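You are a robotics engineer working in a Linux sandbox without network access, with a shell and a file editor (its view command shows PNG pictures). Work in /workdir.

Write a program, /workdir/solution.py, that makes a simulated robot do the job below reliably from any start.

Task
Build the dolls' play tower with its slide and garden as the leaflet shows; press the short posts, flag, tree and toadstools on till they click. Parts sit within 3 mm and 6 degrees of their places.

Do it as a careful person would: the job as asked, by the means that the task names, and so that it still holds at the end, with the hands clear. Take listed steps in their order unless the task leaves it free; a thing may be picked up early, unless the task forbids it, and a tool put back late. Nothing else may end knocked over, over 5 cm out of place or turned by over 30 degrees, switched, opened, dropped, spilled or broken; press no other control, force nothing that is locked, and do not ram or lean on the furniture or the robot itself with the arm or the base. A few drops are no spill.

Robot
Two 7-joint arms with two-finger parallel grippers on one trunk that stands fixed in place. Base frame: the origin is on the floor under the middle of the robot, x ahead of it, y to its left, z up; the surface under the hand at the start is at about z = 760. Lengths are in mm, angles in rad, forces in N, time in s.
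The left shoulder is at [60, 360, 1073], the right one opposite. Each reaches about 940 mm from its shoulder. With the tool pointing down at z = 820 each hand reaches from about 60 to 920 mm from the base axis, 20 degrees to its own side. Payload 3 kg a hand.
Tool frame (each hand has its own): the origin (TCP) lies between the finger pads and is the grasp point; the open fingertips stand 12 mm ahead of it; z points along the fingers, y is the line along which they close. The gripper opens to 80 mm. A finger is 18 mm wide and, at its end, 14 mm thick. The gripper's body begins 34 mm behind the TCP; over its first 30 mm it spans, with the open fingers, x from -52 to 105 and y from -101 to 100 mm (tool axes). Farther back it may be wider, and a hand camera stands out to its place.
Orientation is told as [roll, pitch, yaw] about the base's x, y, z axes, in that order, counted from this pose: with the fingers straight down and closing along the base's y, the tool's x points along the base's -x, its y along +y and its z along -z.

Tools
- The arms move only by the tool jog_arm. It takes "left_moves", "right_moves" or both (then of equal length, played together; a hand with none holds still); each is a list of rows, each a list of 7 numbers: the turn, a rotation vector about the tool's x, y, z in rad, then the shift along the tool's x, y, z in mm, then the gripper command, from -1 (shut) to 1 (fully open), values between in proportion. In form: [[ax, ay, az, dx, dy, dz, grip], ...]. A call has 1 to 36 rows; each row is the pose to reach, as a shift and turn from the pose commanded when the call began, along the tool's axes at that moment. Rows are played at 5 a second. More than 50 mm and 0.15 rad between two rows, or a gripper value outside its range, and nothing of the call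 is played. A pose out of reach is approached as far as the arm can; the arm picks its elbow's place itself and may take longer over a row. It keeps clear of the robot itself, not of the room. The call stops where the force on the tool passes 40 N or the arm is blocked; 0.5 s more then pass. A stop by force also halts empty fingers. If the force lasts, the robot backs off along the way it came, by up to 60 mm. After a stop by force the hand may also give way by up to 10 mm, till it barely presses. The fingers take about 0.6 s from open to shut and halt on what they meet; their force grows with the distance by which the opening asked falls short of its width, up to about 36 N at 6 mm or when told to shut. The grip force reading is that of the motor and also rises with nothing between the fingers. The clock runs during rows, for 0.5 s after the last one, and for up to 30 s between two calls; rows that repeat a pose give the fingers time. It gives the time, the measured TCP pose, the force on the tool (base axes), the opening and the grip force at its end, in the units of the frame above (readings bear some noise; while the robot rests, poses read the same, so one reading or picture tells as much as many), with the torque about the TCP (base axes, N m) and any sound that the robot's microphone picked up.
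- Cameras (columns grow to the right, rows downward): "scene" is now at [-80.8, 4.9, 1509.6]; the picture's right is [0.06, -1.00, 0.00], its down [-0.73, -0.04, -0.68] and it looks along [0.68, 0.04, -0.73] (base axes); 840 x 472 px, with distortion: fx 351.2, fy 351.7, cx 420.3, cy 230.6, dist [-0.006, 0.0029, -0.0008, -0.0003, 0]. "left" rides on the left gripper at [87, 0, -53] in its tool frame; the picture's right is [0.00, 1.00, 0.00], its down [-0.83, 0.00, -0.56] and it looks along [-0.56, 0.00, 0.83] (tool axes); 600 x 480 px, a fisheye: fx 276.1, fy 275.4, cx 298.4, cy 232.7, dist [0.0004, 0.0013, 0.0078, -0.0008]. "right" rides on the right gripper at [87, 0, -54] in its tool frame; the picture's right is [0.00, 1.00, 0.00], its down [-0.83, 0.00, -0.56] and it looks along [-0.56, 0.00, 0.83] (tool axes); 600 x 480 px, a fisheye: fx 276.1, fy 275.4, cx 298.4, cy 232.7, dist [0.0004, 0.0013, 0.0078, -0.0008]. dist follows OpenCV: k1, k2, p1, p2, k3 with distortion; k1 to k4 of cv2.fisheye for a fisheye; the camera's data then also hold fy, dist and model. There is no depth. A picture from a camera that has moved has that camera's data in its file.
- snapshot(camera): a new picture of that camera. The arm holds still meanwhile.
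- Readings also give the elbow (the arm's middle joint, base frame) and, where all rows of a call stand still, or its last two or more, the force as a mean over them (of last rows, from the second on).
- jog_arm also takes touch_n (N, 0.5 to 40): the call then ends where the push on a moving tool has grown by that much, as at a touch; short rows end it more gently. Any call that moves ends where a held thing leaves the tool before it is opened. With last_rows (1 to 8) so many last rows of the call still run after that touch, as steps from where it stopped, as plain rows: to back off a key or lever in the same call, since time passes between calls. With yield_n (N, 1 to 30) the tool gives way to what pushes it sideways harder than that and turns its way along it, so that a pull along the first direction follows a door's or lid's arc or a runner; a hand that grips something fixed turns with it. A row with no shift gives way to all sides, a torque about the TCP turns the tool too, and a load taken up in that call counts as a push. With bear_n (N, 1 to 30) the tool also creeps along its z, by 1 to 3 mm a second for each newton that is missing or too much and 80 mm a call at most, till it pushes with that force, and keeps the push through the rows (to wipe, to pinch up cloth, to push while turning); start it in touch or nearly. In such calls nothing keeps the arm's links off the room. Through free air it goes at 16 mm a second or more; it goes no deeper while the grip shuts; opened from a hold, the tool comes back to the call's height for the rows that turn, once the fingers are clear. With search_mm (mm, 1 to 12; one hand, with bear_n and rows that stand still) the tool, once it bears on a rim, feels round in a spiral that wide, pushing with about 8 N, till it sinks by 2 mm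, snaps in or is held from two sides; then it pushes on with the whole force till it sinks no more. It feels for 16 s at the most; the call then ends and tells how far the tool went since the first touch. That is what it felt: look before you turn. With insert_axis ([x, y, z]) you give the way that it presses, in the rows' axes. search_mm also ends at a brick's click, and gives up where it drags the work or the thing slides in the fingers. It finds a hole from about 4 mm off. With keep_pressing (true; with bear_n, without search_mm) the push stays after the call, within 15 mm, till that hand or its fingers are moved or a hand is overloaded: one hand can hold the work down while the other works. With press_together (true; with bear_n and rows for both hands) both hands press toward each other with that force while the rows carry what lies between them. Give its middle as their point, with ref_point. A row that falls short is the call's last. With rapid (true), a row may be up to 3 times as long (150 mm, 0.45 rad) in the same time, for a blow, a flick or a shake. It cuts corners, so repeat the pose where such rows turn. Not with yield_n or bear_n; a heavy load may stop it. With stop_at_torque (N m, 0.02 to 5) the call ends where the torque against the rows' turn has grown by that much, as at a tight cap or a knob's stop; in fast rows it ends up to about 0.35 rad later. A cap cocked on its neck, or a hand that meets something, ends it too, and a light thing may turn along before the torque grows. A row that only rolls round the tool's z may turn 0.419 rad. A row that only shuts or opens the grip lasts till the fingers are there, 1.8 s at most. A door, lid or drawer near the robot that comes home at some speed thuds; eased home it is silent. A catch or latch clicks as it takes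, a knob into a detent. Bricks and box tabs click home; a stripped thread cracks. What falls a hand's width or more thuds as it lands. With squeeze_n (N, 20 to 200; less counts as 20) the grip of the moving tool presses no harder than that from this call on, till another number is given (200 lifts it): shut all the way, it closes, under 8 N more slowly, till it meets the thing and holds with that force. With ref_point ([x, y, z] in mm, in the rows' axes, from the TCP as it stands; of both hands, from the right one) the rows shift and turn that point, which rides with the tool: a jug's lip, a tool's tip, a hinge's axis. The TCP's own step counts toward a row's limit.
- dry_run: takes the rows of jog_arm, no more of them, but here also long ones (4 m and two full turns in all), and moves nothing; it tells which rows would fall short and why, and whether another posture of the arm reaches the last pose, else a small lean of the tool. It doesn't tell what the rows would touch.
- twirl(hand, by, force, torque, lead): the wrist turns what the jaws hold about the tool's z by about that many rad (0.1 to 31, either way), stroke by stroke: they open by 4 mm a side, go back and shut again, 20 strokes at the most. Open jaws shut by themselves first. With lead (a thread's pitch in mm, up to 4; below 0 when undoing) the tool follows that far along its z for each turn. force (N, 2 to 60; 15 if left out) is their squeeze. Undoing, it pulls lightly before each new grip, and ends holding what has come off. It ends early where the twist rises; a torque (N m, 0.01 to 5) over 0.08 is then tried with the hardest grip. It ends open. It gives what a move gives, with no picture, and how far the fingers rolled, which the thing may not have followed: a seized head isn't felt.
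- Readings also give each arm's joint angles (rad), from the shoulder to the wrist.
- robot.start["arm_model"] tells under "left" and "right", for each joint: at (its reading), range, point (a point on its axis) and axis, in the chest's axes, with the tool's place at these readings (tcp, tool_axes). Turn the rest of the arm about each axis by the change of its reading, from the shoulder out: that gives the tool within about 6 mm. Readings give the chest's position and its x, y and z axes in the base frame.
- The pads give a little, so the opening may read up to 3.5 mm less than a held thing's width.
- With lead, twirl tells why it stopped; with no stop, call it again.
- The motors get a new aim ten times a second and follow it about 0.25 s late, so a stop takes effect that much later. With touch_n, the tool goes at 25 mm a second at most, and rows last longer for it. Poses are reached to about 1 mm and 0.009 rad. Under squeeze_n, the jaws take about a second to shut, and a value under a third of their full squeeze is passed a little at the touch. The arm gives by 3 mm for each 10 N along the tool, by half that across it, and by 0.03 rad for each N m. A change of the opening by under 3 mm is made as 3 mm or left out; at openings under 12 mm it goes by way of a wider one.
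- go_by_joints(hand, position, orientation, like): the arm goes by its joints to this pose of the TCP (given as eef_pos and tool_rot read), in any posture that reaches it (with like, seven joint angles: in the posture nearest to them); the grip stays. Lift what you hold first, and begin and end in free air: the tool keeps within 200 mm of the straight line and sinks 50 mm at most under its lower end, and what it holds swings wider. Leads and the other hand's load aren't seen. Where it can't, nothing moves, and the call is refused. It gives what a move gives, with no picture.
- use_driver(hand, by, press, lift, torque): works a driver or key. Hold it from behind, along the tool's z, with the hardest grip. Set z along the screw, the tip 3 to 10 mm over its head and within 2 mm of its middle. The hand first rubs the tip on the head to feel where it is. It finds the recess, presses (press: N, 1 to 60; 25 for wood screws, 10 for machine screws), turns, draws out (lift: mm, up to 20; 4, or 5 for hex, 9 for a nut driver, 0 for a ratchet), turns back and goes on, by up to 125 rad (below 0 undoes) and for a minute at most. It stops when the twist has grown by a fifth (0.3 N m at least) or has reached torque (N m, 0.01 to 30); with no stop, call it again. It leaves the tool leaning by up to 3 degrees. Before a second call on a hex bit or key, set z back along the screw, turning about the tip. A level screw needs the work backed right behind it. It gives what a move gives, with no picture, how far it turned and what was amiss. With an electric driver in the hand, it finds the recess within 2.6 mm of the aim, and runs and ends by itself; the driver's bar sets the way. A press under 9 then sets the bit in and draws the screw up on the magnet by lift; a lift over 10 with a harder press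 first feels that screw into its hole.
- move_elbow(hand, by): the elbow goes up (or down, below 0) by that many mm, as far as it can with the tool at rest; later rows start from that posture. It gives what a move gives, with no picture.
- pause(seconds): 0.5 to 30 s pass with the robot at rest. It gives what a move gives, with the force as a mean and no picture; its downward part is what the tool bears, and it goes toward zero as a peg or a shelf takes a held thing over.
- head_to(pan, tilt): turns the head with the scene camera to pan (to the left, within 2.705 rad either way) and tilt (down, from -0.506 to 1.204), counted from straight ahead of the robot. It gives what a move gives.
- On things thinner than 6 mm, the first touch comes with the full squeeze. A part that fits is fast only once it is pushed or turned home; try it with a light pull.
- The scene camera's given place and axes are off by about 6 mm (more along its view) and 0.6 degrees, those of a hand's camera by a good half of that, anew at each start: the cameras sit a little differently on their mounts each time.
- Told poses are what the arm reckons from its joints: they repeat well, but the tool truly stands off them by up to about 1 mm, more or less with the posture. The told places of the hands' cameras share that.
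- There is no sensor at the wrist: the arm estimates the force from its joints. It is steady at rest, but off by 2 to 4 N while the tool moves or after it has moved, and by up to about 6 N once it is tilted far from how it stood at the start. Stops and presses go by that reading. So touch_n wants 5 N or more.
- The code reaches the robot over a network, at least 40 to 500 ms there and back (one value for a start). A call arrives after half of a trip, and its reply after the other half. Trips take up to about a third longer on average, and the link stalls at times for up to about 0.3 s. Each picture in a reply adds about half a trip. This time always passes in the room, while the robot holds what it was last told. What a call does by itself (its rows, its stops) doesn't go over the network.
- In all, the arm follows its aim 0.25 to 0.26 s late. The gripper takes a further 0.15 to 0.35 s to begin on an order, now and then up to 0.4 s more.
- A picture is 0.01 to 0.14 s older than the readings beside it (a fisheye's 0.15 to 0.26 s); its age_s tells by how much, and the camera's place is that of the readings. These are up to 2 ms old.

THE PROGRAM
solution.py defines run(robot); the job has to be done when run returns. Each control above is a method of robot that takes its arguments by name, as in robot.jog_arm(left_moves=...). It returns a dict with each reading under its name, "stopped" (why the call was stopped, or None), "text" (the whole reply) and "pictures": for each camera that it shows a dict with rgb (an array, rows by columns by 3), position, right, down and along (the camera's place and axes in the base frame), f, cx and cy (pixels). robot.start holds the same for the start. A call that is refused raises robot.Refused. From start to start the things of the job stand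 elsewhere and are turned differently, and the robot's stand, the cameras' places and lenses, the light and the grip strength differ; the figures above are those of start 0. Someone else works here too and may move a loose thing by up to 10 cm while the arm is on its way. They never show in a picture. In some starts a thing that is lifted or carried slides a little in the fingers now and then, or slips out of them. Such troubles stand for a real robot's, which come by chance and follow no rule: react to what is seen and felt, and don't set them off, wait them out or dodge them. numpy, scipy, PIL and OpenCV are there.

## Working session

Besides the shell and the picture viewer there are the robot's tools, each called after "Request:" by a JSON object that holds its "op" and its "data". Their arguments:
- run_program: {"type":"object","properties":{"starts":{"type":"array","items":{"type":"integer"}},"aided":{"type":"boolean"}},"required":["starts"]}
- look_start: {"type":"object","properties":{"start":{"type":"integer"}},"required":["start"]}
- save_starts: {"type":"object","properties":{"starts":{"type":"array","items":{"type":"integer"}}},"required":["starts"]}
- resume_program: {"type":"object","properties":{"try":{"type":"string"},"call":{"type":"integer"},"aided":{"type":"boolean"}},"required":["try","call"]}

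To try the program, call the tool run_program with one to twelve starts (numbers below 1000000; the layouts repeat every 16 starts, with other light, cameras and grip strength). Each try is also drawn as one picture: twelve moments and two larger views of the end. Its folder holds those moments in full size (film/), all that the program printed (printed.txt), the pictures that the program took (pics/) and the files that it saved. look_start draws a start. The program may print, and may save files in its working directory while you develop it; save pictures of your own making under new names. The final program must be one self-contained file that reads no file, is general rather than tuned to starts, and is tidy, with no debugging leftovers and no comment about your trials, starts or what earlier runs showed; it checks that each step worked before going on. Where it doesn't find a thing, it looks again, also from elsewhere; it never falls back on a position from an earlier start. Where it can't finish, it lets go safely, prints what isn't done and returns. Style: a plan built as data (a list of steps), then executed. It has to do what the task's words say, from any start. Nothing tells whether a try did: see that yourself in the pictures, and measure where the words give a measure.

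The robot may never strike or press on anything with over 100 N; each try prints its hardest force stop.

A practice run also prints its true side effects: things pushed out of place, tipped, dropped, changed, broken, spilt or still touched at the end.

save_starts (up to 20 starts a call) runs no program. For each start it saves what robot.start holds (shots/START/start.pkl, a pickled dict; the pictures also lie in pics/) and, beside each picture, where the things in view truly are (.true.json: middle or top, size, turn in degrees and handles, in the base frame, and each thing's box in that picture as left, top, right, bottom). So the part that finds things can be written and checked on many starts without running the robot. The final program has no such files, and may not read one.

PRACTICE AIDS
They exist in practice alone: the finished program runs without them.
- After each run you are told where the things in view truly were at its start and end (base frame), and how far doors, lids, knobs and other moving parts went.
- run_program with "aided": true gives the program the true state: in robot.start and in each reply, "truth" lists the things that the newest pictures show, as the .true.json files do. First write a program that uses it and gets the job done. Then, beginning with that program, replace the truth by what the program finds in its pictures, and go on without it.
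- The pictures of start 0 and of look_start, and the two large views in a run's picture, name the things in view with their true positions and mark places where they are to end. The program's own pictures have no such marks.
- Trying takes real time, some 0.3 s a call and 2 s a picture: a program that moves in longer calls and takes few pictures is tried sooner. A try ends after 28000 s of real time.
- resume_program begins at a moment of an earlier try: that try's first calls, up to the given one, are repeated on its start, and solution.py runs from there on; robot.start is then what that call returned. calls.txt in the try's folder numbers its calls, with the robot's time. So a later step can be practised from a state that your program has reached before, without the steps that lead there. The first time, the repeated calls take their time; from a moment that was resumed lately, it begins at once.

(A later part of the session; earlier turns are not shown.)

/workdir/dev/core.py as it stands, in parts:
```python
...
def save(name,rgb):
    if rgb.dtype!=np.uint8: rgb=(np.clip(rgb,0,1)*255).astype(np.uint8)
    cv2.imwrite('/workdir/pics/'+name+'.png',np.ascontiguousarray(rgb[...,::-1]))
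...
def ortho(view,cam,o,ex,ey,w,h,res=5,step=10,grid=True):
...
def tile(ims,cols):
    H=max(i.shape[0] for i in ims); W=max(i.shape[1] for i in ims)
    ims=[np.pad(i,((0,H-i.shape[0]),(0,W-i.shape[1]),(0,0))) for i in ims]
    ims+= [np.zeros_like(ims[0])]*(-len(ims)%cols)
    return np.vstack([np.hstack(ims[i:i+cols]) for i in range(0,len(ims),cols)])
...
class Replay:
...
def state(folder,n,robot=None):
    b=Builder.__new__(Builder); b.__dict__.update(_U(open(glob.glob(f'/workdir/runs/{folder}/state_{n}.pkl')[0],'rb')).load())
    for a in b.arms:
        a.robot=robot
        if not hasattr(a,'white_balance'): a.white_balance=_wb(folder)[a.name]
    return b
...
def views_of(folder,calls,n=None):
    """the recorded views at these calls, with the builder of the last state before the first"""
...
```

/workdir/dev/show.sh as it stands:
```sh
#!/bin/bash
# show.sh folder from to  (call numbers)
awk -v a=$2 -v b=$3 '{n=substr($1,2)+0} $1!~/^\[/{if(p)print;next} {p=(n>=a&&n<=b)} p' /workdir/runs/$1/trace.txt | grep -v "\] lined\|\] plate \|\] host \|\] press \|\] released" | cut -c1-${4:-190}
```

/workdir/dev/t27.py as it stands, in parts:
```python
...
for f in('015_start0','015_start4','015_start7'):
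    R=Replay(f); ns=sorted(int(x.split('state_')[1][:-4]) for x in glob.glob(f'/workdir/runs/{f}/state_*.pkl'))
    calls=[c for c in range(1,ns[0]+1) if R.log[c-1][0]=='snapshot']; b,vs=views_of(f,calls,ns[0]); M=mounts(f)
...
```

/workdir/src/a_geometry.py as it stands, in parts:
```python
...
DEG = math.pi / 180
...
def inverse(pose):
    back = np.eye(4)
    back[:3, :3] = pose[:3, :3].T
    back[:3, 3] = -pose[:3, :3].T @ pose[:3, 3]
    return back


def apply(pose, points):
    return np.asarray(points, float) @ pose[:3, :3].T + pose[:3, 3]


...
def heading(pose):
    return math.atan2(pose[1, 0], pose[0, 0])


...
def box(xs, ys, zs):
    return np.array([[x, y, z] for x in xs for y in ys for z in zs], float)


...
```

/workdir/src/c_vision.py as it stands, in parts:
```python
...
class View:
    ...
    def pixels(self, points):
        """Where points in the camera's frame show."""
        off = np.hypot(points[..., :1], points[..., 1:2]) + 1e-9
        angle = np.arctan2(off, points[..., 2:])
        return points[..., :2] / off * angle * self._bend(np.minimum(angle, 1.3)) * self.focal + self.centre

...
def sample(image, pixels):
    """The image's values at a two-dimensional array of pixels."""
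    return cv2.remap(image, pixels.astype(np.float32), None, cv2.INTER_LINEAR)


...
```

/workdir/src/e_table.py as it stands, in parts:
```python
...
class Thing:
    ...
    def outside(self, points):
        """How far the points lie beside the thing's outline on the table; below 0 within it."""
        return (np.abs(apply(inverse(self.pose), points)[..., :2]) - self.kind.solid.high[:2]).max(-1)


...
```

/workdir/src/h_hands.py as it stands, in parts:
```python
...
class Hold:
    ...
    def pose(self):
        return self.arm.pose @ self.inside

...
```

```bash
cd /workdir/dev && cat elb.py elb2.py && python elb2.py 2>&1 | tail -30; ls ../runs | tail -20
```

```text
from core import *
R=Replay(sys.argv[1]); lo,hi=int(sys.argv[2]),int(sys.argv[3]); ev=int(sys.argv[4]) if len(sys.argv)>4 else 1
last=None
for n,(nm,k,r) in enumerate(R.log,1):
    if not lo<=n<=hi or nm=='snapshot' or isinstance(r,tuple): continue
    a='left' if 'left_moves' in k or k.get('hand')=='left' else 'right'
    if ev>1 and a==last and n%ev: continue
    last=a
    print(n,round(r['clock']),a,len(k.get(a+'_moves',[])),np.round(r[a+'_eef_pos']),'el',np.round(r[a+'_elbow']),np.array(r[a+'_joint angles']),np.array(r[a+'_ft_force']).round(0),(r['stopped'] or '')[:30],r.get('heard') or '')
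from core import *
for f in sorted(glob.glob('/workdir/runs/01[567]_start*')):
    R=Replay(os.path.basename(f)+'/.. /'[:0]) if 0 else None
    start,log=pickle.load(open(f+'/rec.pkl','rb'))
    for a in ('left','right'):
        sh=np.add(start['chest position'],start['arm_model'][a]['point'][1])
        rows=[]
        for n,(nm,k,r) in enumerate(log,1):
            if isinstance(r,tuple) or a+'_moves' not in k: continue
            P=shift(*r[a+'_eef_pos']); P[:3,:3]=Rotation.from_euler('xyz',r[a+'_tool_rot']).as_matrix()@FINGERS_DOWN[:3,:3]
            w=P[:3,3]-WRIST_BACK*P[:3,2]; ax=unit(w-sh); e=np.array(r[a+'_elbow'])-sh; e=unit(e-ax*(e@ax)); up=unit(UP-ax*ax[2])
            rows.append((n,math.degrees(math.atan2(np.cross(up,e)@ax,e@up)),r[a+'_elbow'][2],*r[a+'_joint angles']))
        if not rows: continue
        rows=np.array(rows); fl=np.abs(rows[:,3])>1.25
        print(os.path.basename(f),a,len(rows),'flipped',fl.sum(),'first',rows[fl,0][:1],'swivel normal',np.percentile(rows[~fl,1],[0,5,50,95,100]).round(),'flipped',np.percentile(rows[fl,1],[0,5,50,95,100]).round() if fl.any() else '','minz',rows[:,2].min().round())
print(start['arm_model']['left']['range'],start['arm_model']['left']['point'][:3])
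015_start0 left 182 flipped 8 first [372.] swivel normal [-40. -28.  -9.   5.  88.] flipped [37. 37. 64. 83. 84.] minz 1050.0
015_start0 right 77 flipped 12 first [123.] swivel normal [-67. -26.  12.  52.  52.] flipped [-73. -73. -54.  47.  48.] minz 1087.0
015_start4 left 211 flipped 2 first [741.] swivel normal [-59. -20.   5.  22.  25.] flipped [-50. -50. -49. -47. -47.] minz 1162.0
015_start4 right 297 flipped 60 first [582.] swivel normal [-12.  -5.  10.  43.  63.] flipped [-45. -41. -32.  54.  64.] minz 1206.0
015_start7 left 198 flipped 29 first [179.] swivel normal [-49. -48. -20.  -3.  39.] flipped [-47.  25.  44.  56.  56.] minz 1076.0
015_start7 right 222 flipped 4 first [497.] swivel normal [-43.  -5.  13.  35.  46.] flipped [-42. -42. -38. -35. -35.] minz 1172.0
015_start9 left 14 flipped 0 first [] swivel normal [-27. -18.  -3.  -0.   0.] flipped  minz 1193.0
015_start9 right 14 flipped 0 first [] swivel normal [-1. -1.  2. 15. 23.] flipped  minz 1193.0
016_start1 left 234 flipped 28 first [554.] swivel normal [-62. -55. -17.  14.  18.] flipped [-50. -49.  -2.  46.  46.] minz 1123.0
016_start1 right 252 flipped 67 first [222.] swivel normal [-30.  -7.  12.  46.  62.] flipped [-55. -54. -29.  49.  61.] minz 1122.0
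016_start2 left 320 flipped 112 first [103.] swivel normal [-63. -33.  -6.  39.  51.] flipped [-51. -47.  47.  52.  52.] minz 1140.0
016_start2 right 151 flipped 16 first [620.] swivel normal [-15. -13.  14.  41.  63.] flipped [ 4.  4. 42. 50. 50.] minz 1148.0
016_start3 left 274 flipped 28 first [549.] swivel normal [-63. -60.  -5.   8.  18.] flipped [-48. -48. -45. -41. -41.] minz 1147.0
016_start3 right 363 flipped 201 first [513.] swivel normal [-61. -58.   4.  37.  41.] flipped [-72. -69. -59. -42. -24.] minz 1125.0
016_start5 left 202 flipped 0 first [] swivel normal [-26. -12.   1.  17.  30.] flipped  minz 1105.0
016_start5 right 302 flipped 160 first [505.] swivel normal [-52.   2.  19.  49.  58.] flipped [-65. -60. -39. -18.  49.] minz 1109.0
017_start1 left 199 flipped 10 first [123.] swivel normal [-77. -67. -52.  -6.  21.] flipped [-65. -64. -60. -44. -41.] minz 1098.0
017_start1 right 249 flipped 167 first [219.] swivel normal [-70. -67.  12.  21.  31.] flipped [-83. -79. -64. -25. -24.] minz 1085.0
017_start18 left 292 flipped 9 first [156.] swivel normal [-75. -65. -34.  -3.  32.] flipped [-54. -54. -48.   2.  33.] minz 1114.0
017_start18 right 88 flipped 0 first [] swivel normal [-6. -5.  7. 15. 26.] flipped  minz 1164.0
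017_start19 left 199 flipped 0 first [] swivel normal [-44. -39. -12.  -1.  19.] flipped  minz 1152.0
017_start19 right 186 flipped 2 first [561.] swivel normal [-1.  0. 17. 37. 53.] flipped [43. 43. 46. 48. 48.] minz 1150.0
017_start22 left 312 flipped 68 first [531.] swivel normal [-33. -22. -12.   1.  39.] flipped [19. 30. 39. 47. 55.] minz 1149.0
017_start22 right 190 flipped 2 first [530.] swivel normal [-22.  -1.  35.  56.  66.] flipped [49. 49. 54. 59. 59.] minz 1132.0
017_start24 left 351 flipped 57 first [172.] swivel normal [-54. -41. -25.  -7.   1.] flipped [ 2. 37. 48. 78. 83.] minz 1078.0
017_start24 right 86 flipped 0 first [] swivel normal [-22.   2.  16.  36.  41.] flipped  minz 1130.0
017_start25 left 336 flipped 127 first [445.] swivel normal [-47. -42.   2.  30.  31.] flipped [-57. -53.  63.  66.  67.] minz 1099.0
017_start25 right 251 flipped 176 first [209.] swivel normal [-31. -15.  15.  41.  44.] flipped [-89. -88. -52. -18.  48.] minz 1121.0
[[-2.86234, 2.86234], [-1.72788, 1.72788], [-2.86234, 2.86234], [0.10472, 3.03687], [-2.86234, 2.86234], [-0.57596, 3.12414], [-3.64774, 2.07694]] [[60.0, 360.0, 0.0], [60.0, 360.0, 0.0], [84.5, 355.3, 315.0]]
015_start0
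015_start4
015_start7
015_start9
016_start1
016_start2
016_start3
016_start5
017_start1
017_start18
017_start19
017_start22
017_start24
017_start25
018_start26
018_start27
018_start28
018_start29
018_start30
018_start31
```

```bash
cd /workdir && dev/show.sh 018_start28 520 990 150 | head -90
```

```text
[522] DROP flag [ 620.03  -72.19 1022.2 ]
[523] heard thud
[524] TROUBLE the held thing left the tool (emulated)
[544] locate flag [ 614. -278.  778.] | 10 [ 617. -272.  800.] 172 0.27 0.43 | 6 [ 628. -284.  787.] 66 0.17 0.45 | 6 [ 626. -279.  764.] 0 0.22 0.56
[553] locate flag [ 625. -221.  780.] | 10 [ 626. -215.  764.] 0 0.27 0.63 | 10 [ 626. -216.  797.] 170 0.28 0.61 | 6 [ 619. -208.  789.] 128 0.28 0.4
[562] locate flag [670. -49. 895.] | 1 [683. -55. 908.] 144 0.16 0.17 | 0 [678. -44. 904.] 110 0.12 0.10 | 0 [678. -44. 906.] 114 0.11 0.10
[571] locate flag [663. -22. 855.] | 3 [650. -33. 855.] 116 0.20 0.32 | 2 [655. -12. 869.] 166 0.23 0.22 | 2 [644. -38. 845.] 53 0.19 0.26
[589] locate flag [1008.  -12.  793.] | 4 [1012.    4.  786.] 84 0.25 0.26 | 4 [1011.    4.  783.] 87 0.23 0.25 | 4 [994.  -7. 807.] 125 0.23 0.26
[599] locate flag [668.   2. 848.] | 3 [673.  19. 853.] 144 0.27 0.30 | 2 [681.   8. 873.] 144 0.24 0.24 | 2 [681.   8. 874.] 147 0.23 0.23
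[599] locate flag [819. -24. 901.] | 0 [804. -22. 906.] 75 0.10 0.08 | 0 [818. -30. 885.] 18 0.06 0.06 | 0 [825. -31. 886.] 0 0.05 0.05
[618] locate flag [ 631. -270.  783.] | 18 [ 618. -269.  789.] 143 0.40 0.64 | 13 [ 627. -273.  798.] 174 0.31 0.66 | 12 [ 625. -273.  802.] 159 0.27 
[636] locate flag [ 684. -352.  776.] | 391 [ 673. -361.  775.] 102 0.83 0.97 | 389 [ 673. -361.  775.] 102 0.83 0.97 | 384 [ 673. -361.  775.] 102 0.
[636] == flag None right 26 None None 1.1
[640] part [ 0.26  0.59  0.06 -0.    0.   -0.01] 0.82 0.93 324
[642] TROUBLE the fingers shut on nothing
[645] unsure crown 0.33 0.69 62 6
[645] unsure toadstool 0.0 0.0 171 5
[645] unsure toadstool 0.0 0.0 133 7
[645] elsewhere flag [-20.3   -2.35   0.14] 0.0 0.0 0.79
[653] still there flag
[653] moved crown [-15.09 -14.34  -0.4 ] 0.0 0.82 9
[670] locate toadstool [ 575. -303.  777.] | 255 [ 575. -310.  760.] 0 0.70 0.79 | 249 [ 575. -310.  760.] 0 0.70 0.79 | 249 [ 575. -310.  760.] 0 0.7
[688] locate toadstool [ 576. -253.  774.] | 295 [ 578. -250.  759.] 0 0.75 0.81 | 291 [ 578. -250.  759.] 0 0.75 0.80 | 287 [ 578. -250.  759.] 0 0.7
[688] == flag None right 26 None None 1.2
[692] part [ 0.17  0.67 -0.   -0.    0.   -0.  ] 0.81 0.88 314
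[693] touched 10.2 [-1.3  2.1  1.7]
[694] touched 10.2 [-0.5  0.5  2.1]
[694] TROUBLE the hand met something
[697] == flag None right 0 None None 2.1
[701] part [ 0.1  -1.23 -0.05  0.   -0.    0.01] 0.78 0.9 292
[702] touched 9.4 [-0.6  0.7  0.3]
[703] touched 9.4 [-0.5  0.7  0.3]
[703] TROUBLE the hand met something
[706] == flag None right 0 None None 0.1
[710] part [-0.01 -0.05  0.09  0.   -0.   -0.01] 0.81 0.91 316
[711] touched 9.0 [-1.9  1.7  0.2]
[712] touched 9.0 [-1.6  0.5  0.3]
[712] TROUBLE the hand met something
[715] == flag None right 26 None None 2.5
[720] part [-0.47 -0.09 -0.17  0.    0.    0.  ] 0.92 0.95 334
[721] short 15.16007689413036 0.010330829681241637  the arm can: row 7 (row 7: joint 3, 7 at its end (1 is at the shoulder); short by 8.0 mm and 0.017
right joints allow a turn about the tool's z of: [5.934, -0.175]
chest position: [0.2, 0.1, 1073.1]
chest axes: [[1.0, 0.0, 0.0], [0.0, 1.0, 0.0], [0.0, 0.0, 1.0]]
head pan, tilt: [-0.082, 0.773]
[721] TROUBLE the arm fell short
[723] == flag None right 26 None None 1.3
[727] part [ 0.7   0.76 -0.05 -0.   -0.    0.  ] 0.82 0.92 322
[728] touched 10.7 [-1.   2.9 -2.8]
[729] touched 9.8 [-0.6  2.  -1. ]
[729] TROUBLE the hand met something
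[732] == flag None right 26 None None 4.2
[736] part [-1.92 -0.15 -0.01 -0.    0.   -0.  ] 0.83 0.91 319
[737] touched 9.7 [-0.5  2.3  1. ]
[738] touched 9.4 [-0.6  2.5  1.3]
[738] TROUBLE the hand met something
[741] == flag None right 0 None None 0.1
[745] part [-0.1  -0.56  0.03  0.   -0.    0.01] 0.75 0.93 304
[746] touched 9.5 [-2.1  2.3 -0.2]
[747] touched 9.2 [-1.2  3.8  0.6]
[747] TROUBLE the hand met something
[750] == flag None right 18 None None 1.0
[754] part [ 0.44 -0.37  0.32  0.    0.   -0.01] 0.78 0.95 369
[755] touched 9.2 [-0.8  2.4  2.1]
[756] touched 8.6 [-1.4  2.2  1.4]
[756] TROUBLE the hand met something
[759] == flag None right 26 None None 4.0
[763] part [-0.46 -0.47  0.   -0.    0.    0.  ] 0.83 0.88 314
[764] touched 4.1 [-1.5  2.7  2. ]
[780] locate flag [ 428. -153.  771.] | 609 [ 421. -166.  772.] 102 0.92 0.98 | 606 [ 421. -166.  772.] 102 0.92 0.98 | 606 [ 421. -166.  772.] 102 0.
[780] == flag None right 31 16 (0, 0, 7) 28.2
[784] part [-0.14  0.17 -0.09 -0.    0.   -0.  ] 0.93 0.98 387
[789] hold [-0.4 -0.1  0.5] [-0.  -0.2 -0.2] 0.92 1.00 139 
[789] off [ 0.27 -1.34 48.79] 0.3
[791] hold [-0.4 -0.1  0.5] [-0.  -0.2 -0.1] 0.92 1.00 139 
[791] off [-0.05  0.12 14.46] 0.4
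[793] hold [-0.5 -0.1  0.4] [ 0.  -0.2 -0.2] 0.92 1.00 136 
[793] off [0.26 0.35 3.59] 0.3
[794] sunk [0.22 1.25 2.04] [-1.6  1.  -0.7]
[805] locate flag [ 420. -135.  772.] | 624 [ 411. -122.  771.] 102 0.91 0.97 | 617 [ 411. -122.  771.] 102 0.91 0.97 | 616 [ 411. -122.  771.] 102 0.
[805] == flag flag right 31 72 (0, 0, 7) 41.3
[810] part [ 0.68 -0.15 -0.01  0.    0.    0.  ] 0.9 0.99 384
[815] hold [ 0.1  0.  -0.2] [-0.2 -0.2 -0.3] 0.89 1.00 138 
[815] off [-0.85 -0.22 58.86] 0.9
[817] hold [ 0.1  0.  -0.3] [-0.1 -0.2 -0.2] 0.82 1.00 128 
[817] off [-0.06  0.35 23.73] 1.4
[819] hold [ 0.1  0.  -0.1] [-0.1 -0.2 -0.2] 0.81 0.92 111 
[819] off [ 0.41  1.02 12.53] 1.5
[822] sunk [0.67 0.17 1.43] [1.1 0.6 0.4]
[823] pressed -0.1 [0.7 0.8 2. ]
```

```bash
cd /workdir && dev/show.sh 018_start28 823 990 170 | head -70; cat dev/pics.py; cat dev/core.py
```

```text
[823] pressed -0.1 [0.7 0.8 2. ]
[824] pressed -0.1 [0.  1.7 2.4]
[825] pressed -0.1 [-0.8  2.7  4.7]
[830] placed flag [-0.07  0.57  1.87] [ 0.11  0.54 -1.7 ] 0.89 0.94 338 plate [652.01 -44.94 760.  ]
[835] part [ 1.37  0.94  0.12  0.    0.   -0.03] 0.97 0.98 317
[838] heard snap
[838] pressed -1.3 [0.3 0.2 3.3]
[842] placed flag [ 0.2   1.66 -1.87] [-0.19 -0.02 -1.57] 0.87 0.98 246 plate [653.6  -45.91 760.  ]
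[842] state toadstool 1
[842] == toadstool toadstool 1 right 24 24 (0, 0, 18) 2.9
[847] unsure toadstool 0.39 0.58 175 7
[847] part [-3.43 -1.52 -0.19  0.   -0.    0.  ] 0.48 0.64 147
[852] hold [0.2 0.  0.4] [-0.   0.1  0. ] 0.08 0.36 9 
[852] TROUBLE the part is not seen between the fingers
[854] => toadstool 1 1.1
[856] hold [ 0.1 -0.   0.4] [-0.   0.1  0. ] 0.14 0.38 18 [ 0.3  0.1 -3.2] [ 0. 14.  0.] 0.34 0.58 36 SLID
[856] off [ -3.33 -22.27  55.89] 14.1
[856] TROUBLE the part has slid, so that the hand has no room
[858] => None None
[872] locate toadstool [419.  90. 770.] | 226 [420.  88. 787.] 180 0.74 0.74 | 226 [420.  88. 787.] 180 0.74 0.74 | 226 [420.  88. 787.] 180 0.74 0.74
[872] == toadstool toadstool 1 right 24 24 (0, 0, 18) 3.0
[878] unsure toadstool 0.32 0.56 168 7
[878] part [ 2.91 -3.82  0.22  0.    0.   -0.  ] 0.39 0.64 112
[878] TROUBLE the toadstool does not show clearly
[888] still there toadstool
[888] == toadstool toadstool 1 right 24 24 (0, 0, 18) 3.2
[893] unsure toadstool 0.4 0.57 175 7
[893] part [ 0.92 -0.19 -0.01 -0.    0.   -0.  ] 0.41 0.66 118
[893] TROUBLE the toadstool does not show clearly
[903] still there toadstool
[903] == toadstool toadstool 1 right 24 24 (0, 0, 18) 3.2
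[905] unsure toadstool 0.39 0.67 128 7
[907] unsure toadstool 0.32 0.57 172 7
[907] part [ 0.62  0.45 -0.16 -0.   -0.   -0.  ] 0.44 0.63 131
[907] TROUBLE the toadstool does not show clearly
[917] still there toadstool
[917] == toadstool toadstool 1 left 24 24 (0, 0, 18) 4.3
[923] unsure toadstool 0.34 0.6 172 7
[923] part [ 1.6   2.17 -0.03 -0.    0.   -0.  ] 0.37 0.65 108
[923] TROUBLE the toadstool does not show clearly
[934] still there toadstool
[934] == toadstool toadstool 1 right 24 24 (0, 0, 18) 4.4
[938] unsure toadstool 0.4 0.63 171 7
[938] part [ 0.84  0.43 -0.14  0.   -0.    0.01] 0.45 0.65 135
[939] touched 3.0 [-1.   0.8  0.6]
[944] hold [-0.  -0.2 -0.5] [ 0.  0. -0.] 0.25 0.71 36 
[944] TROUBLE the part is not seen between the fingers
[946] => toadstool 1 1.3
[948] hold [-0.2 -0.1 -0.6] [ 0.  -0.1  0. ] 0.13 0.60 20 [ 0.3  0.1 -2.3] [-0.   4.9 -0. ] 0.31 0.81 43 SLID
[948] off [-17.59  -4.25  57.29] 5.0
[950] hold [ 0.2 -0.1  0.4] [-0.   0.1  0. ] 0.26 0.66 36 
[950] TROUBLE the part is not seen between the fingers
[952] => toadstool 1 0.1
[954] hold [-0.  -0.2 -0.3] [-0.  0. -0.] 0.36 0.66 47 
[954] off [-11.88 -15.1   58.18] 0.3
[956] hold [ 0.3 -0.2  0.7] [0.  0.2 0. ] 0.29 0.76 40 
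[956] off [ 0.87 -0.62 24.31] 0.3
[958] hold [ 0.1 -0.1  0.6] [-0.  0.  0.] 0.26 0.52 36 
[958] TROUBLE the part is not seen between the fingers
[960] => None 10.2
[962] hold [ 0.3 -0.1  0.8] [-0.   0.1  0. ] 0.37 0.82 44 
[962] off [-0.45 -1.07 49.73] 0.2
[964] hold [0.3 0.  0.7] [-0.   0.2 -0. ] 0.39 0.82 49 
[964] off [ 0.11  0.21 13.62] 0.2
[966] hold [ 0.3 -0.   0.7] [-0.   0.2 -0. ] 0.35 0.82 44 
[966] off [-0.16  0.38  3.98] 0.3
[967] sunk [ 0.51  1.45 -5.82] [ 1.6  0.1 -0.1]
[970] unsure toadstool 0.12 0.48 170 8
[970] == toadstool toadstool 1 left 24 24 (0, 0, 18) 2.9
[975] unsure toadstool 0.12 0.46 170 7
from core import *
# pics.py FOLDER cols scale call…  : recorded pictures, turned upright
f=sys.argv[1]; cols=int(sys.argv[2]); k=float(sys.argv[3]); b,vs=views_of(f,[int(c) for c in sys.argv[4:]]); ims=[]
for c,v in zip(sys.argv[4:],vs):
    im=cv2.resize((np.clip(v.rgb[:420,60:540],0,1)*255).astype(np.uint8)[::-1,::-1],None,fx=k,fy=k,interpolation=cv2.INTER_AREA if k<1 else cv2.INTER_CUBIC); cv2.putText(im,c,(4,16),0,.6,(255,0,0),2); ims.append(im)
save('v',tile(ims,cols))
import glob,pickle,sys,os,json,time
for _f in sorted(glob.glob('/workdir/src/[a-y]_*.py')):
    exec(compile(open(_f).read(),_f,'exec'))
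class FakeRobot:
    class Refused(Exception): pass
    def __init__(s,start): s.start=start
def save(name,rgb):
    if rgb.dtype!=np.uint8: rgb=(np.clip(rgb,0,1)*255).astype(np.uint8)
    cv2.imwrite('/workdir/pics/'+name+'.png',np.ascontiguousarray(rgb[...,::-1]))
def overlay(view,items,k=4,pad=14,size=None,flip=True,whole=False):
    """items: (shape, pose in camera frame)"""
    px=np.vstack([view.pixels(apply(T,s.outline(inverse(T)[:3,3],2000)[0])) for s,T in items]+[np.zeros((0,2))])
    px=px[(np.abs(px)<2000).all(1)]
    if whole or not len(px): lo=np.zeros(2);hi=view.size
    else: lo=np.maximum(px.min(0)-pad,0).astype(int); hi=np.minimum(px.max(0)+pad,view.size).astype(int)
    if size:
        k=min(size[0]/(hi-lo)[0],size[1]/(hi-lo)[1]); c=(lo+hi)/2; W,H=size
    else:
        c=(lo+hi)/2; W,H=((hi-lo)*k).astype(int)
    M=np.array([[k,0,W/2-k*c[0]],[0,k,H/2-k*c[1]]])
    if flip: M=np.array([[-k,0,W/2+k*c[0]],[0,-k,H/2+k*c[1]]])
    im=(np.clip(cv2.warpAffine(view.rgb,M,(int(W),int(H)),flags=cv2.INTER_CUBIC),0,1)*255).astype(np.uint8)
    for u in px@M[:,:2].T+M[:,2]:
        cv2.circle(im,(int(round(u[0]*16)),int(round(u[1]*16))),14 if k>1.6 else 6,(255,255,0),-1,cv2.LINE_AA,4)
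    return im
def ortho(view,cam,o,ex,ey,w,h,res=5,step=10,grid=True):
    u=(np.arange(int(w*res))+.5)/res-w/2; v=h/2-(np.arange(int(h*res))+.5)/res
    P=np.asarray(o,float)+u[None,:,None]*np.asarray(ex,float)+v[:,None,None]*np.asarray(ey,float)
    im=(np.clip(cv2.remap(view.rgb,view.pixels(apply(inverse(cam),P)).astype(np.float32),None,cv2.INTER_CUBIC),0,1)*255).astype(np.uint8)
    if grid:
      for k in range(-60,61):
        x=int(round((k*step+w/2)*res-.5)); y=int(round((h/2-k*step)*res-.5))
        if 0<=x<im.shape[1]:
            im[::4,x]=(255,255,255) if k else (0,0,255); cv2.putText(im,str(k*step),(x+2,12),0,.4,(0,0,0),1)
        if 0<=y<im.shape[0]:
            im[y,::4]=(255,255,255) if k else (0,0,255); cv2.putText(im,str(k*step),(2,y-2),0,.4,(0,0,0),1)
    return im
def tile(ims,cols):
    H=max(i.shape[0] for i in ims); W=max(i.shape[1] for i in ims)
    ims=[np.pad(i,((0,H-i.shape[0]),(0,W-i.shape[1]),(0,0))) for i in ims]
    ims+= [np.zeros_like(ims[0])]*(-len(ims)%cols)
    return np.vstack([np.hstack(ims[i:i+cols]) for i in range(0,len(ims),cols)])
def truth(s):
    T={}
    for c in ['scene','left','right']:
        for t in json.load(open(f'/workdir/shots/{s}/pics/000_{c}.true.json'))['things']:
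            T[(t['name'],tuple(t['centre']))]=t
    o={}
    for t in T.values(): o.setdefault(t['name'],[]).append(t)
    return o
np.set_printoptions(precision=2,suppress=True,linewidth=160)
class Replay:
    class Refused(Exception): pass
    class End(BaseException): pass
    def __init__(s,folder,stop=None):
        f=glob.glob(f'/workdir/runs/{folder}/rec.pkl')[0]
        s.start,s.log=pickle.load(open(f,'rb')); s.n=0; s.stop=stop
    def __getattr__(s,name):
        def call(**kw):
            if s.n>=len(s.log) or s.n==s.stop: raise s.End()
            nm,k,rep=s.log[s.n]; s.n+=1
            if nm!=name: print('replay diverged at',s.n,nm,name); raise s.End()
            if isinstance(rep,tuple): raise s.Refused(rep[1])
            rep=dict(rep)
            if rep.get('pictures'): rep['pictures']={c:{**p,'rgb':cv2.imdecode(p['rgb'],1)} for c,p in rep['pictures'].items()}
            return rep
        return call
class _U(pickle.Unpickler):
    def persistent_load(s,p):
        K={k.name:k for k in [k for k,_ in KIT]+[TRAY,PLATE]}
        return {'kind':lambda n:K[n],'step':lambda n:[x for x in PLAN if x.name==n][0],'robot':lambda n:None,'cls':lambda n:globals()[n]}[p[0]](p[1])
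@cache
def _wb(folder): return {a:white_balance(p) for a,p in Replay(folder).start['pictures'].items()}
def state(folder,n,robot=None):
    b=Builder.__new__(Builder); b.__dict__.update(_U(open(glob.glob(f'/workdir/runs/{folder}/state_{n}.pkl')[0],'rb')).load())
    for a in b.arms:
        a.robot=robot
        if not hasattr(a,'white_balance'): a.white_balance=_wb(folder)[a.name]
    return b
def trace(*a): print(*a)
def tilt_of(g): return round(math.degrees(math.atan2(g.tool[2,0],-g.tool[2,2])))
def replay(folder,n,stop,show=None):
    """runs the builder on recorded replies from state n up to call stop; gives builder and the views with snapshots of hold/table"""
    R=Replay(folder); base=0
    if R.start.get('clock',1)>0.5: base=min(int(f.split('state_')[1][:-4]) for f in glob.glob(f'/workdir/runs/{folder}/state_*.pkl'))
    R.n=n-base; R.stop=stop-base; b=state(folder,n,R); seen={}; _l=Arm.look; _p=Arm.play; last=[None]
    def note():
        if last[0]:
            k,v=last[0]; seen[k]=(v,[(t.kind,t.pose.copy()) for t in b.table.things]); last[0]=None
    def look(self):
        note(); v=_l(self); last[0]=(R.n+base,v); return v
    def play(self,*a,**k):
        note(); return _p(self,*a,**k)
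    Arm.look=look; Arm.play=play
    try:
        for st in b.open_steps(): b.carry_out(st)
    except R.End: pass
    except Trouble as e: print('Trouble',e)
    finally: note(); Arm.look=_l; Arm.play=_p
    return b,seen
def shown(seen,k,names,size=(420,420),also=(),pad=25):
    v,things=seen[k]; cam=inverse(v.pose)
    c=[(np.linalg.norm(p[:3,3]-v.tool[:3,3]),kd,p) for kd,p in things if kd.name in names]
    _,kd,p=min(c,key=lambda x:x[0])
    return overlay(v,[(kd.looks[0][0],cam@p)]+[(sh,cam@things[-1][1]) for sh in also],size=size,pad=pad)
def views_of(folder,calls,n=None):
    """the recorded views at these calls, with the builder of the last state before the first"""
    ns=sorted(int(f.split('state_')[1][:-4]) for f in glob.glob(f'/workdir/runs/{folder}/state_*.pkl'))
    b=state(folder,n or max([k for k in ns if k<=calls[0]] or ns[:1])); R=Replay(folder); base=ns[0] if R.start.get('clock',1)>0.5 else 0; out=[]
    for c in calls:
        while R.log[c-1-base][0]!='snapshot': c+=1
        nm,k,rep=R.log[c-1-base]; arm=[a for a in b.arms if a.name==k['camera']][0]; p=rep['pictures'][arm.name]
        w=next((r[arm.name+'_width'] for _,_,r in R.log[c-1-base::-1] if arm.name+'_width' in r),80.)
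        v=View({**p,'rgb':cv2.imdecode(p['rgb'],1)},arm); v.tool=v.told@inverse(arm.camera); v.hand=hand_in_view(w); out.append(v)
    return b,out
def both(v,kind,pose,size=(330,330),pad=30):
    import copy
    it=[(kind.looks[0][0],inverse(v.pose)@pose)]; w=copy.copy(v); w.rgb=np.repeat(v.likely(kind.colour)[...,None],3,2)*.7
    return [overlay(v,it,size=size,pad=pad),overlay(w,it,size=size,pad=pad)]
```

```bash
cd /workdir/dev && python pics.py 018_start28 3 0.8 630 636 640 645 692 710
```

```text
(no output)
```

View /workdir/pics/v.png

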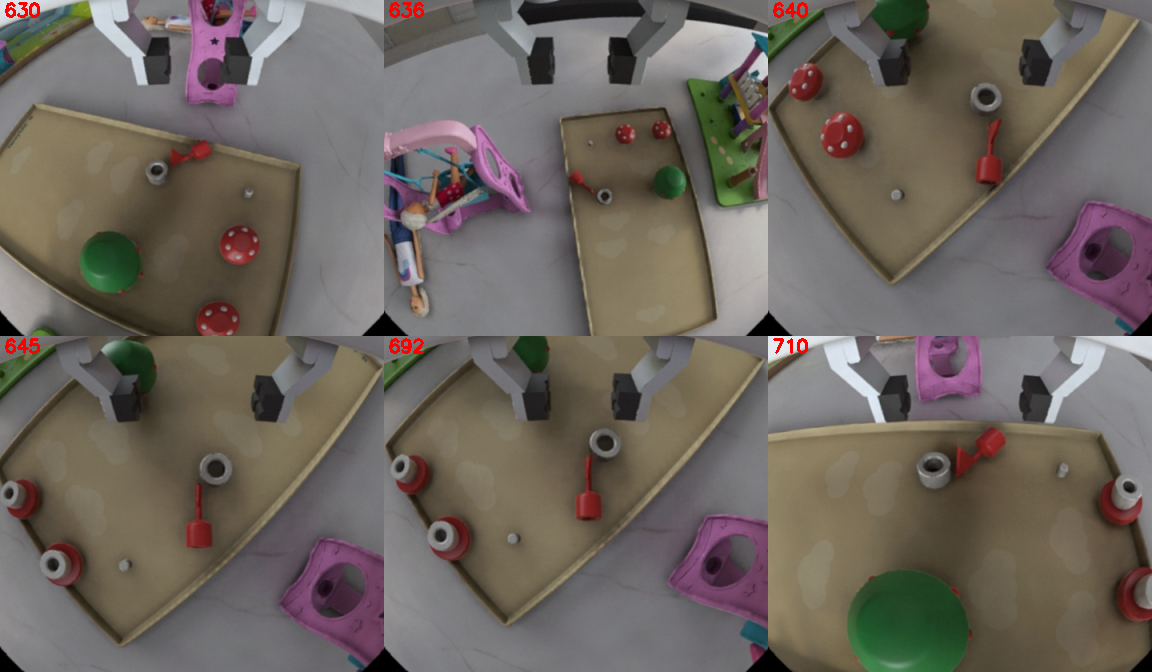

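```bash
cd /workdir/dev && cat > t50.py <<'E'
from core import *
f='017_start19'
R=Replay(f)
ns=sorted(int(x.split('state_')[1][:-4]) for x in glob.glob(f'/workdir/runs/{f}/state_*.pkl'))
b0=state(f,ns[0])
snaps=[n for n,(nm,k,r) in enumerate(R.log,1) if nm=='snapshot']
print(ns,len(R.log))
for t in b0.table.trays: print(t.pose[:3,3],heading(t.pose)/DEG)
for p in b0.table.parts:
    t=min(b0.table.trays,key=lambda t:t.outside(p.pose[:3,3]))
    q=inverse(t.pose)@p.pose
    print(p.kind.name,b0.table.trays.index(t),q[:3,3],round(heading(q)/DEG))
late=[n for n in snaps if n>ns[-8]]
b,vs=views_of(f,late)
ims=[]
for t in b0.table.trays:
    sc=[]
    for c,v in zip(late,vs):
        px=v.pixels(apply(inverse(v.pose)@t.pose,box((-170,0,170),(-80,80),(4,))))
        vis=(sample(v.open_part,px)>.9).mean()
        sc.append((vis-np.linalg.norm(v.pose[:3,3]-t.middle)/600,c,v))
    sc.sort(key=lambda x:-x[0])
    for s,c,v in sc[:1]+sc[3:4]:
        print(c,s)
        ims.append(ortho(v,v.pose,apply(t.pose,[0,0,4]),t.pose[:3,0],t.pose[:3,1],380,200,res=2,grid=False))
save('v',tile(ims,2))
E
python t50.py
```

```text
[46, 85, 108, 141, 161, 183, 203, 229, 256, 281, 307, 333, 353, 378, 404, 427, 453, 472, 499, 525] 562
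[ 721.89 -260.53  760.  ] 2.34043164439279
[733.2  234.19 760.  ] 179.90858831238646
roof 1 [-114.9   -28.76    4.23] -180
deck 1 [ 23.95 -30.84  12.03] 180
short post 1 [157.17 -22.59   4.81] -180
short post 1 [157.73 -66.56   5.04] -180
short post 1 [156.22  21.87   4.87] 180
short post 1 [156.    66.47   4.91] -180
tall post 1 [112.35 -66.87   3.98] -180
tall post 1 [111.75 -22.54   3.84] -180
tall post 1 [110.99  65.83   3.78] 180
tall post 1 [111.4   21.12   3.81] 180
railing 1 [-116.17   63.49    4.78] 1
railing 1 [22.69 64.03  5.02] -180
slide 0 [132.56  -0.49   4.49] -90
ladder 0 [42.59 48.27  4.2 ] -91
crown 0 [-47.87  46.03   4.31] -2
sandpit 0 [ 42.19 -44.68   3.51] 0
toadstool 0 [-132.57   63.09    3.99] -3
toadstool 0 [-132.71    2.45    4.03] -2
trunk 0 [-48.02 -44.78   5.48] -2
flag 0 [-133.2   -50.02    4.04] -89Traceback (most recent call last):
  File "/workdir/dev/t50.py", line 20, in <module>
    vis=(sample(v.open_part,px)>.9).mean()
         ~~~~~~^^^^^^^^^^^^^^^^
  File "/workdir/src/c_vision.py", line 126, in sample
    return cv2.remap(image, pixels.astype(np.float32), None, cv2.INTER_LINEAR)
           ~~~~~~~~~^^^^^^^^^^^^^^^^^^^^^^^^^^^^^^^^^^^^^^^^^^^^^^^^^^^^^^^^^^
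cv2.error: OpenCV(4.12.0) /io/opencv/modules/imgproc/src/imgwarp.cpp:1821: error: (-215:Assertion failed) ((map1.type() == CV_32FC2 || map1.type() == CV_16SC2) && map2.empty()) || (map1.type() == CV_32FC1 && map2.type() == CV_32FC1) in function 'remap'
```

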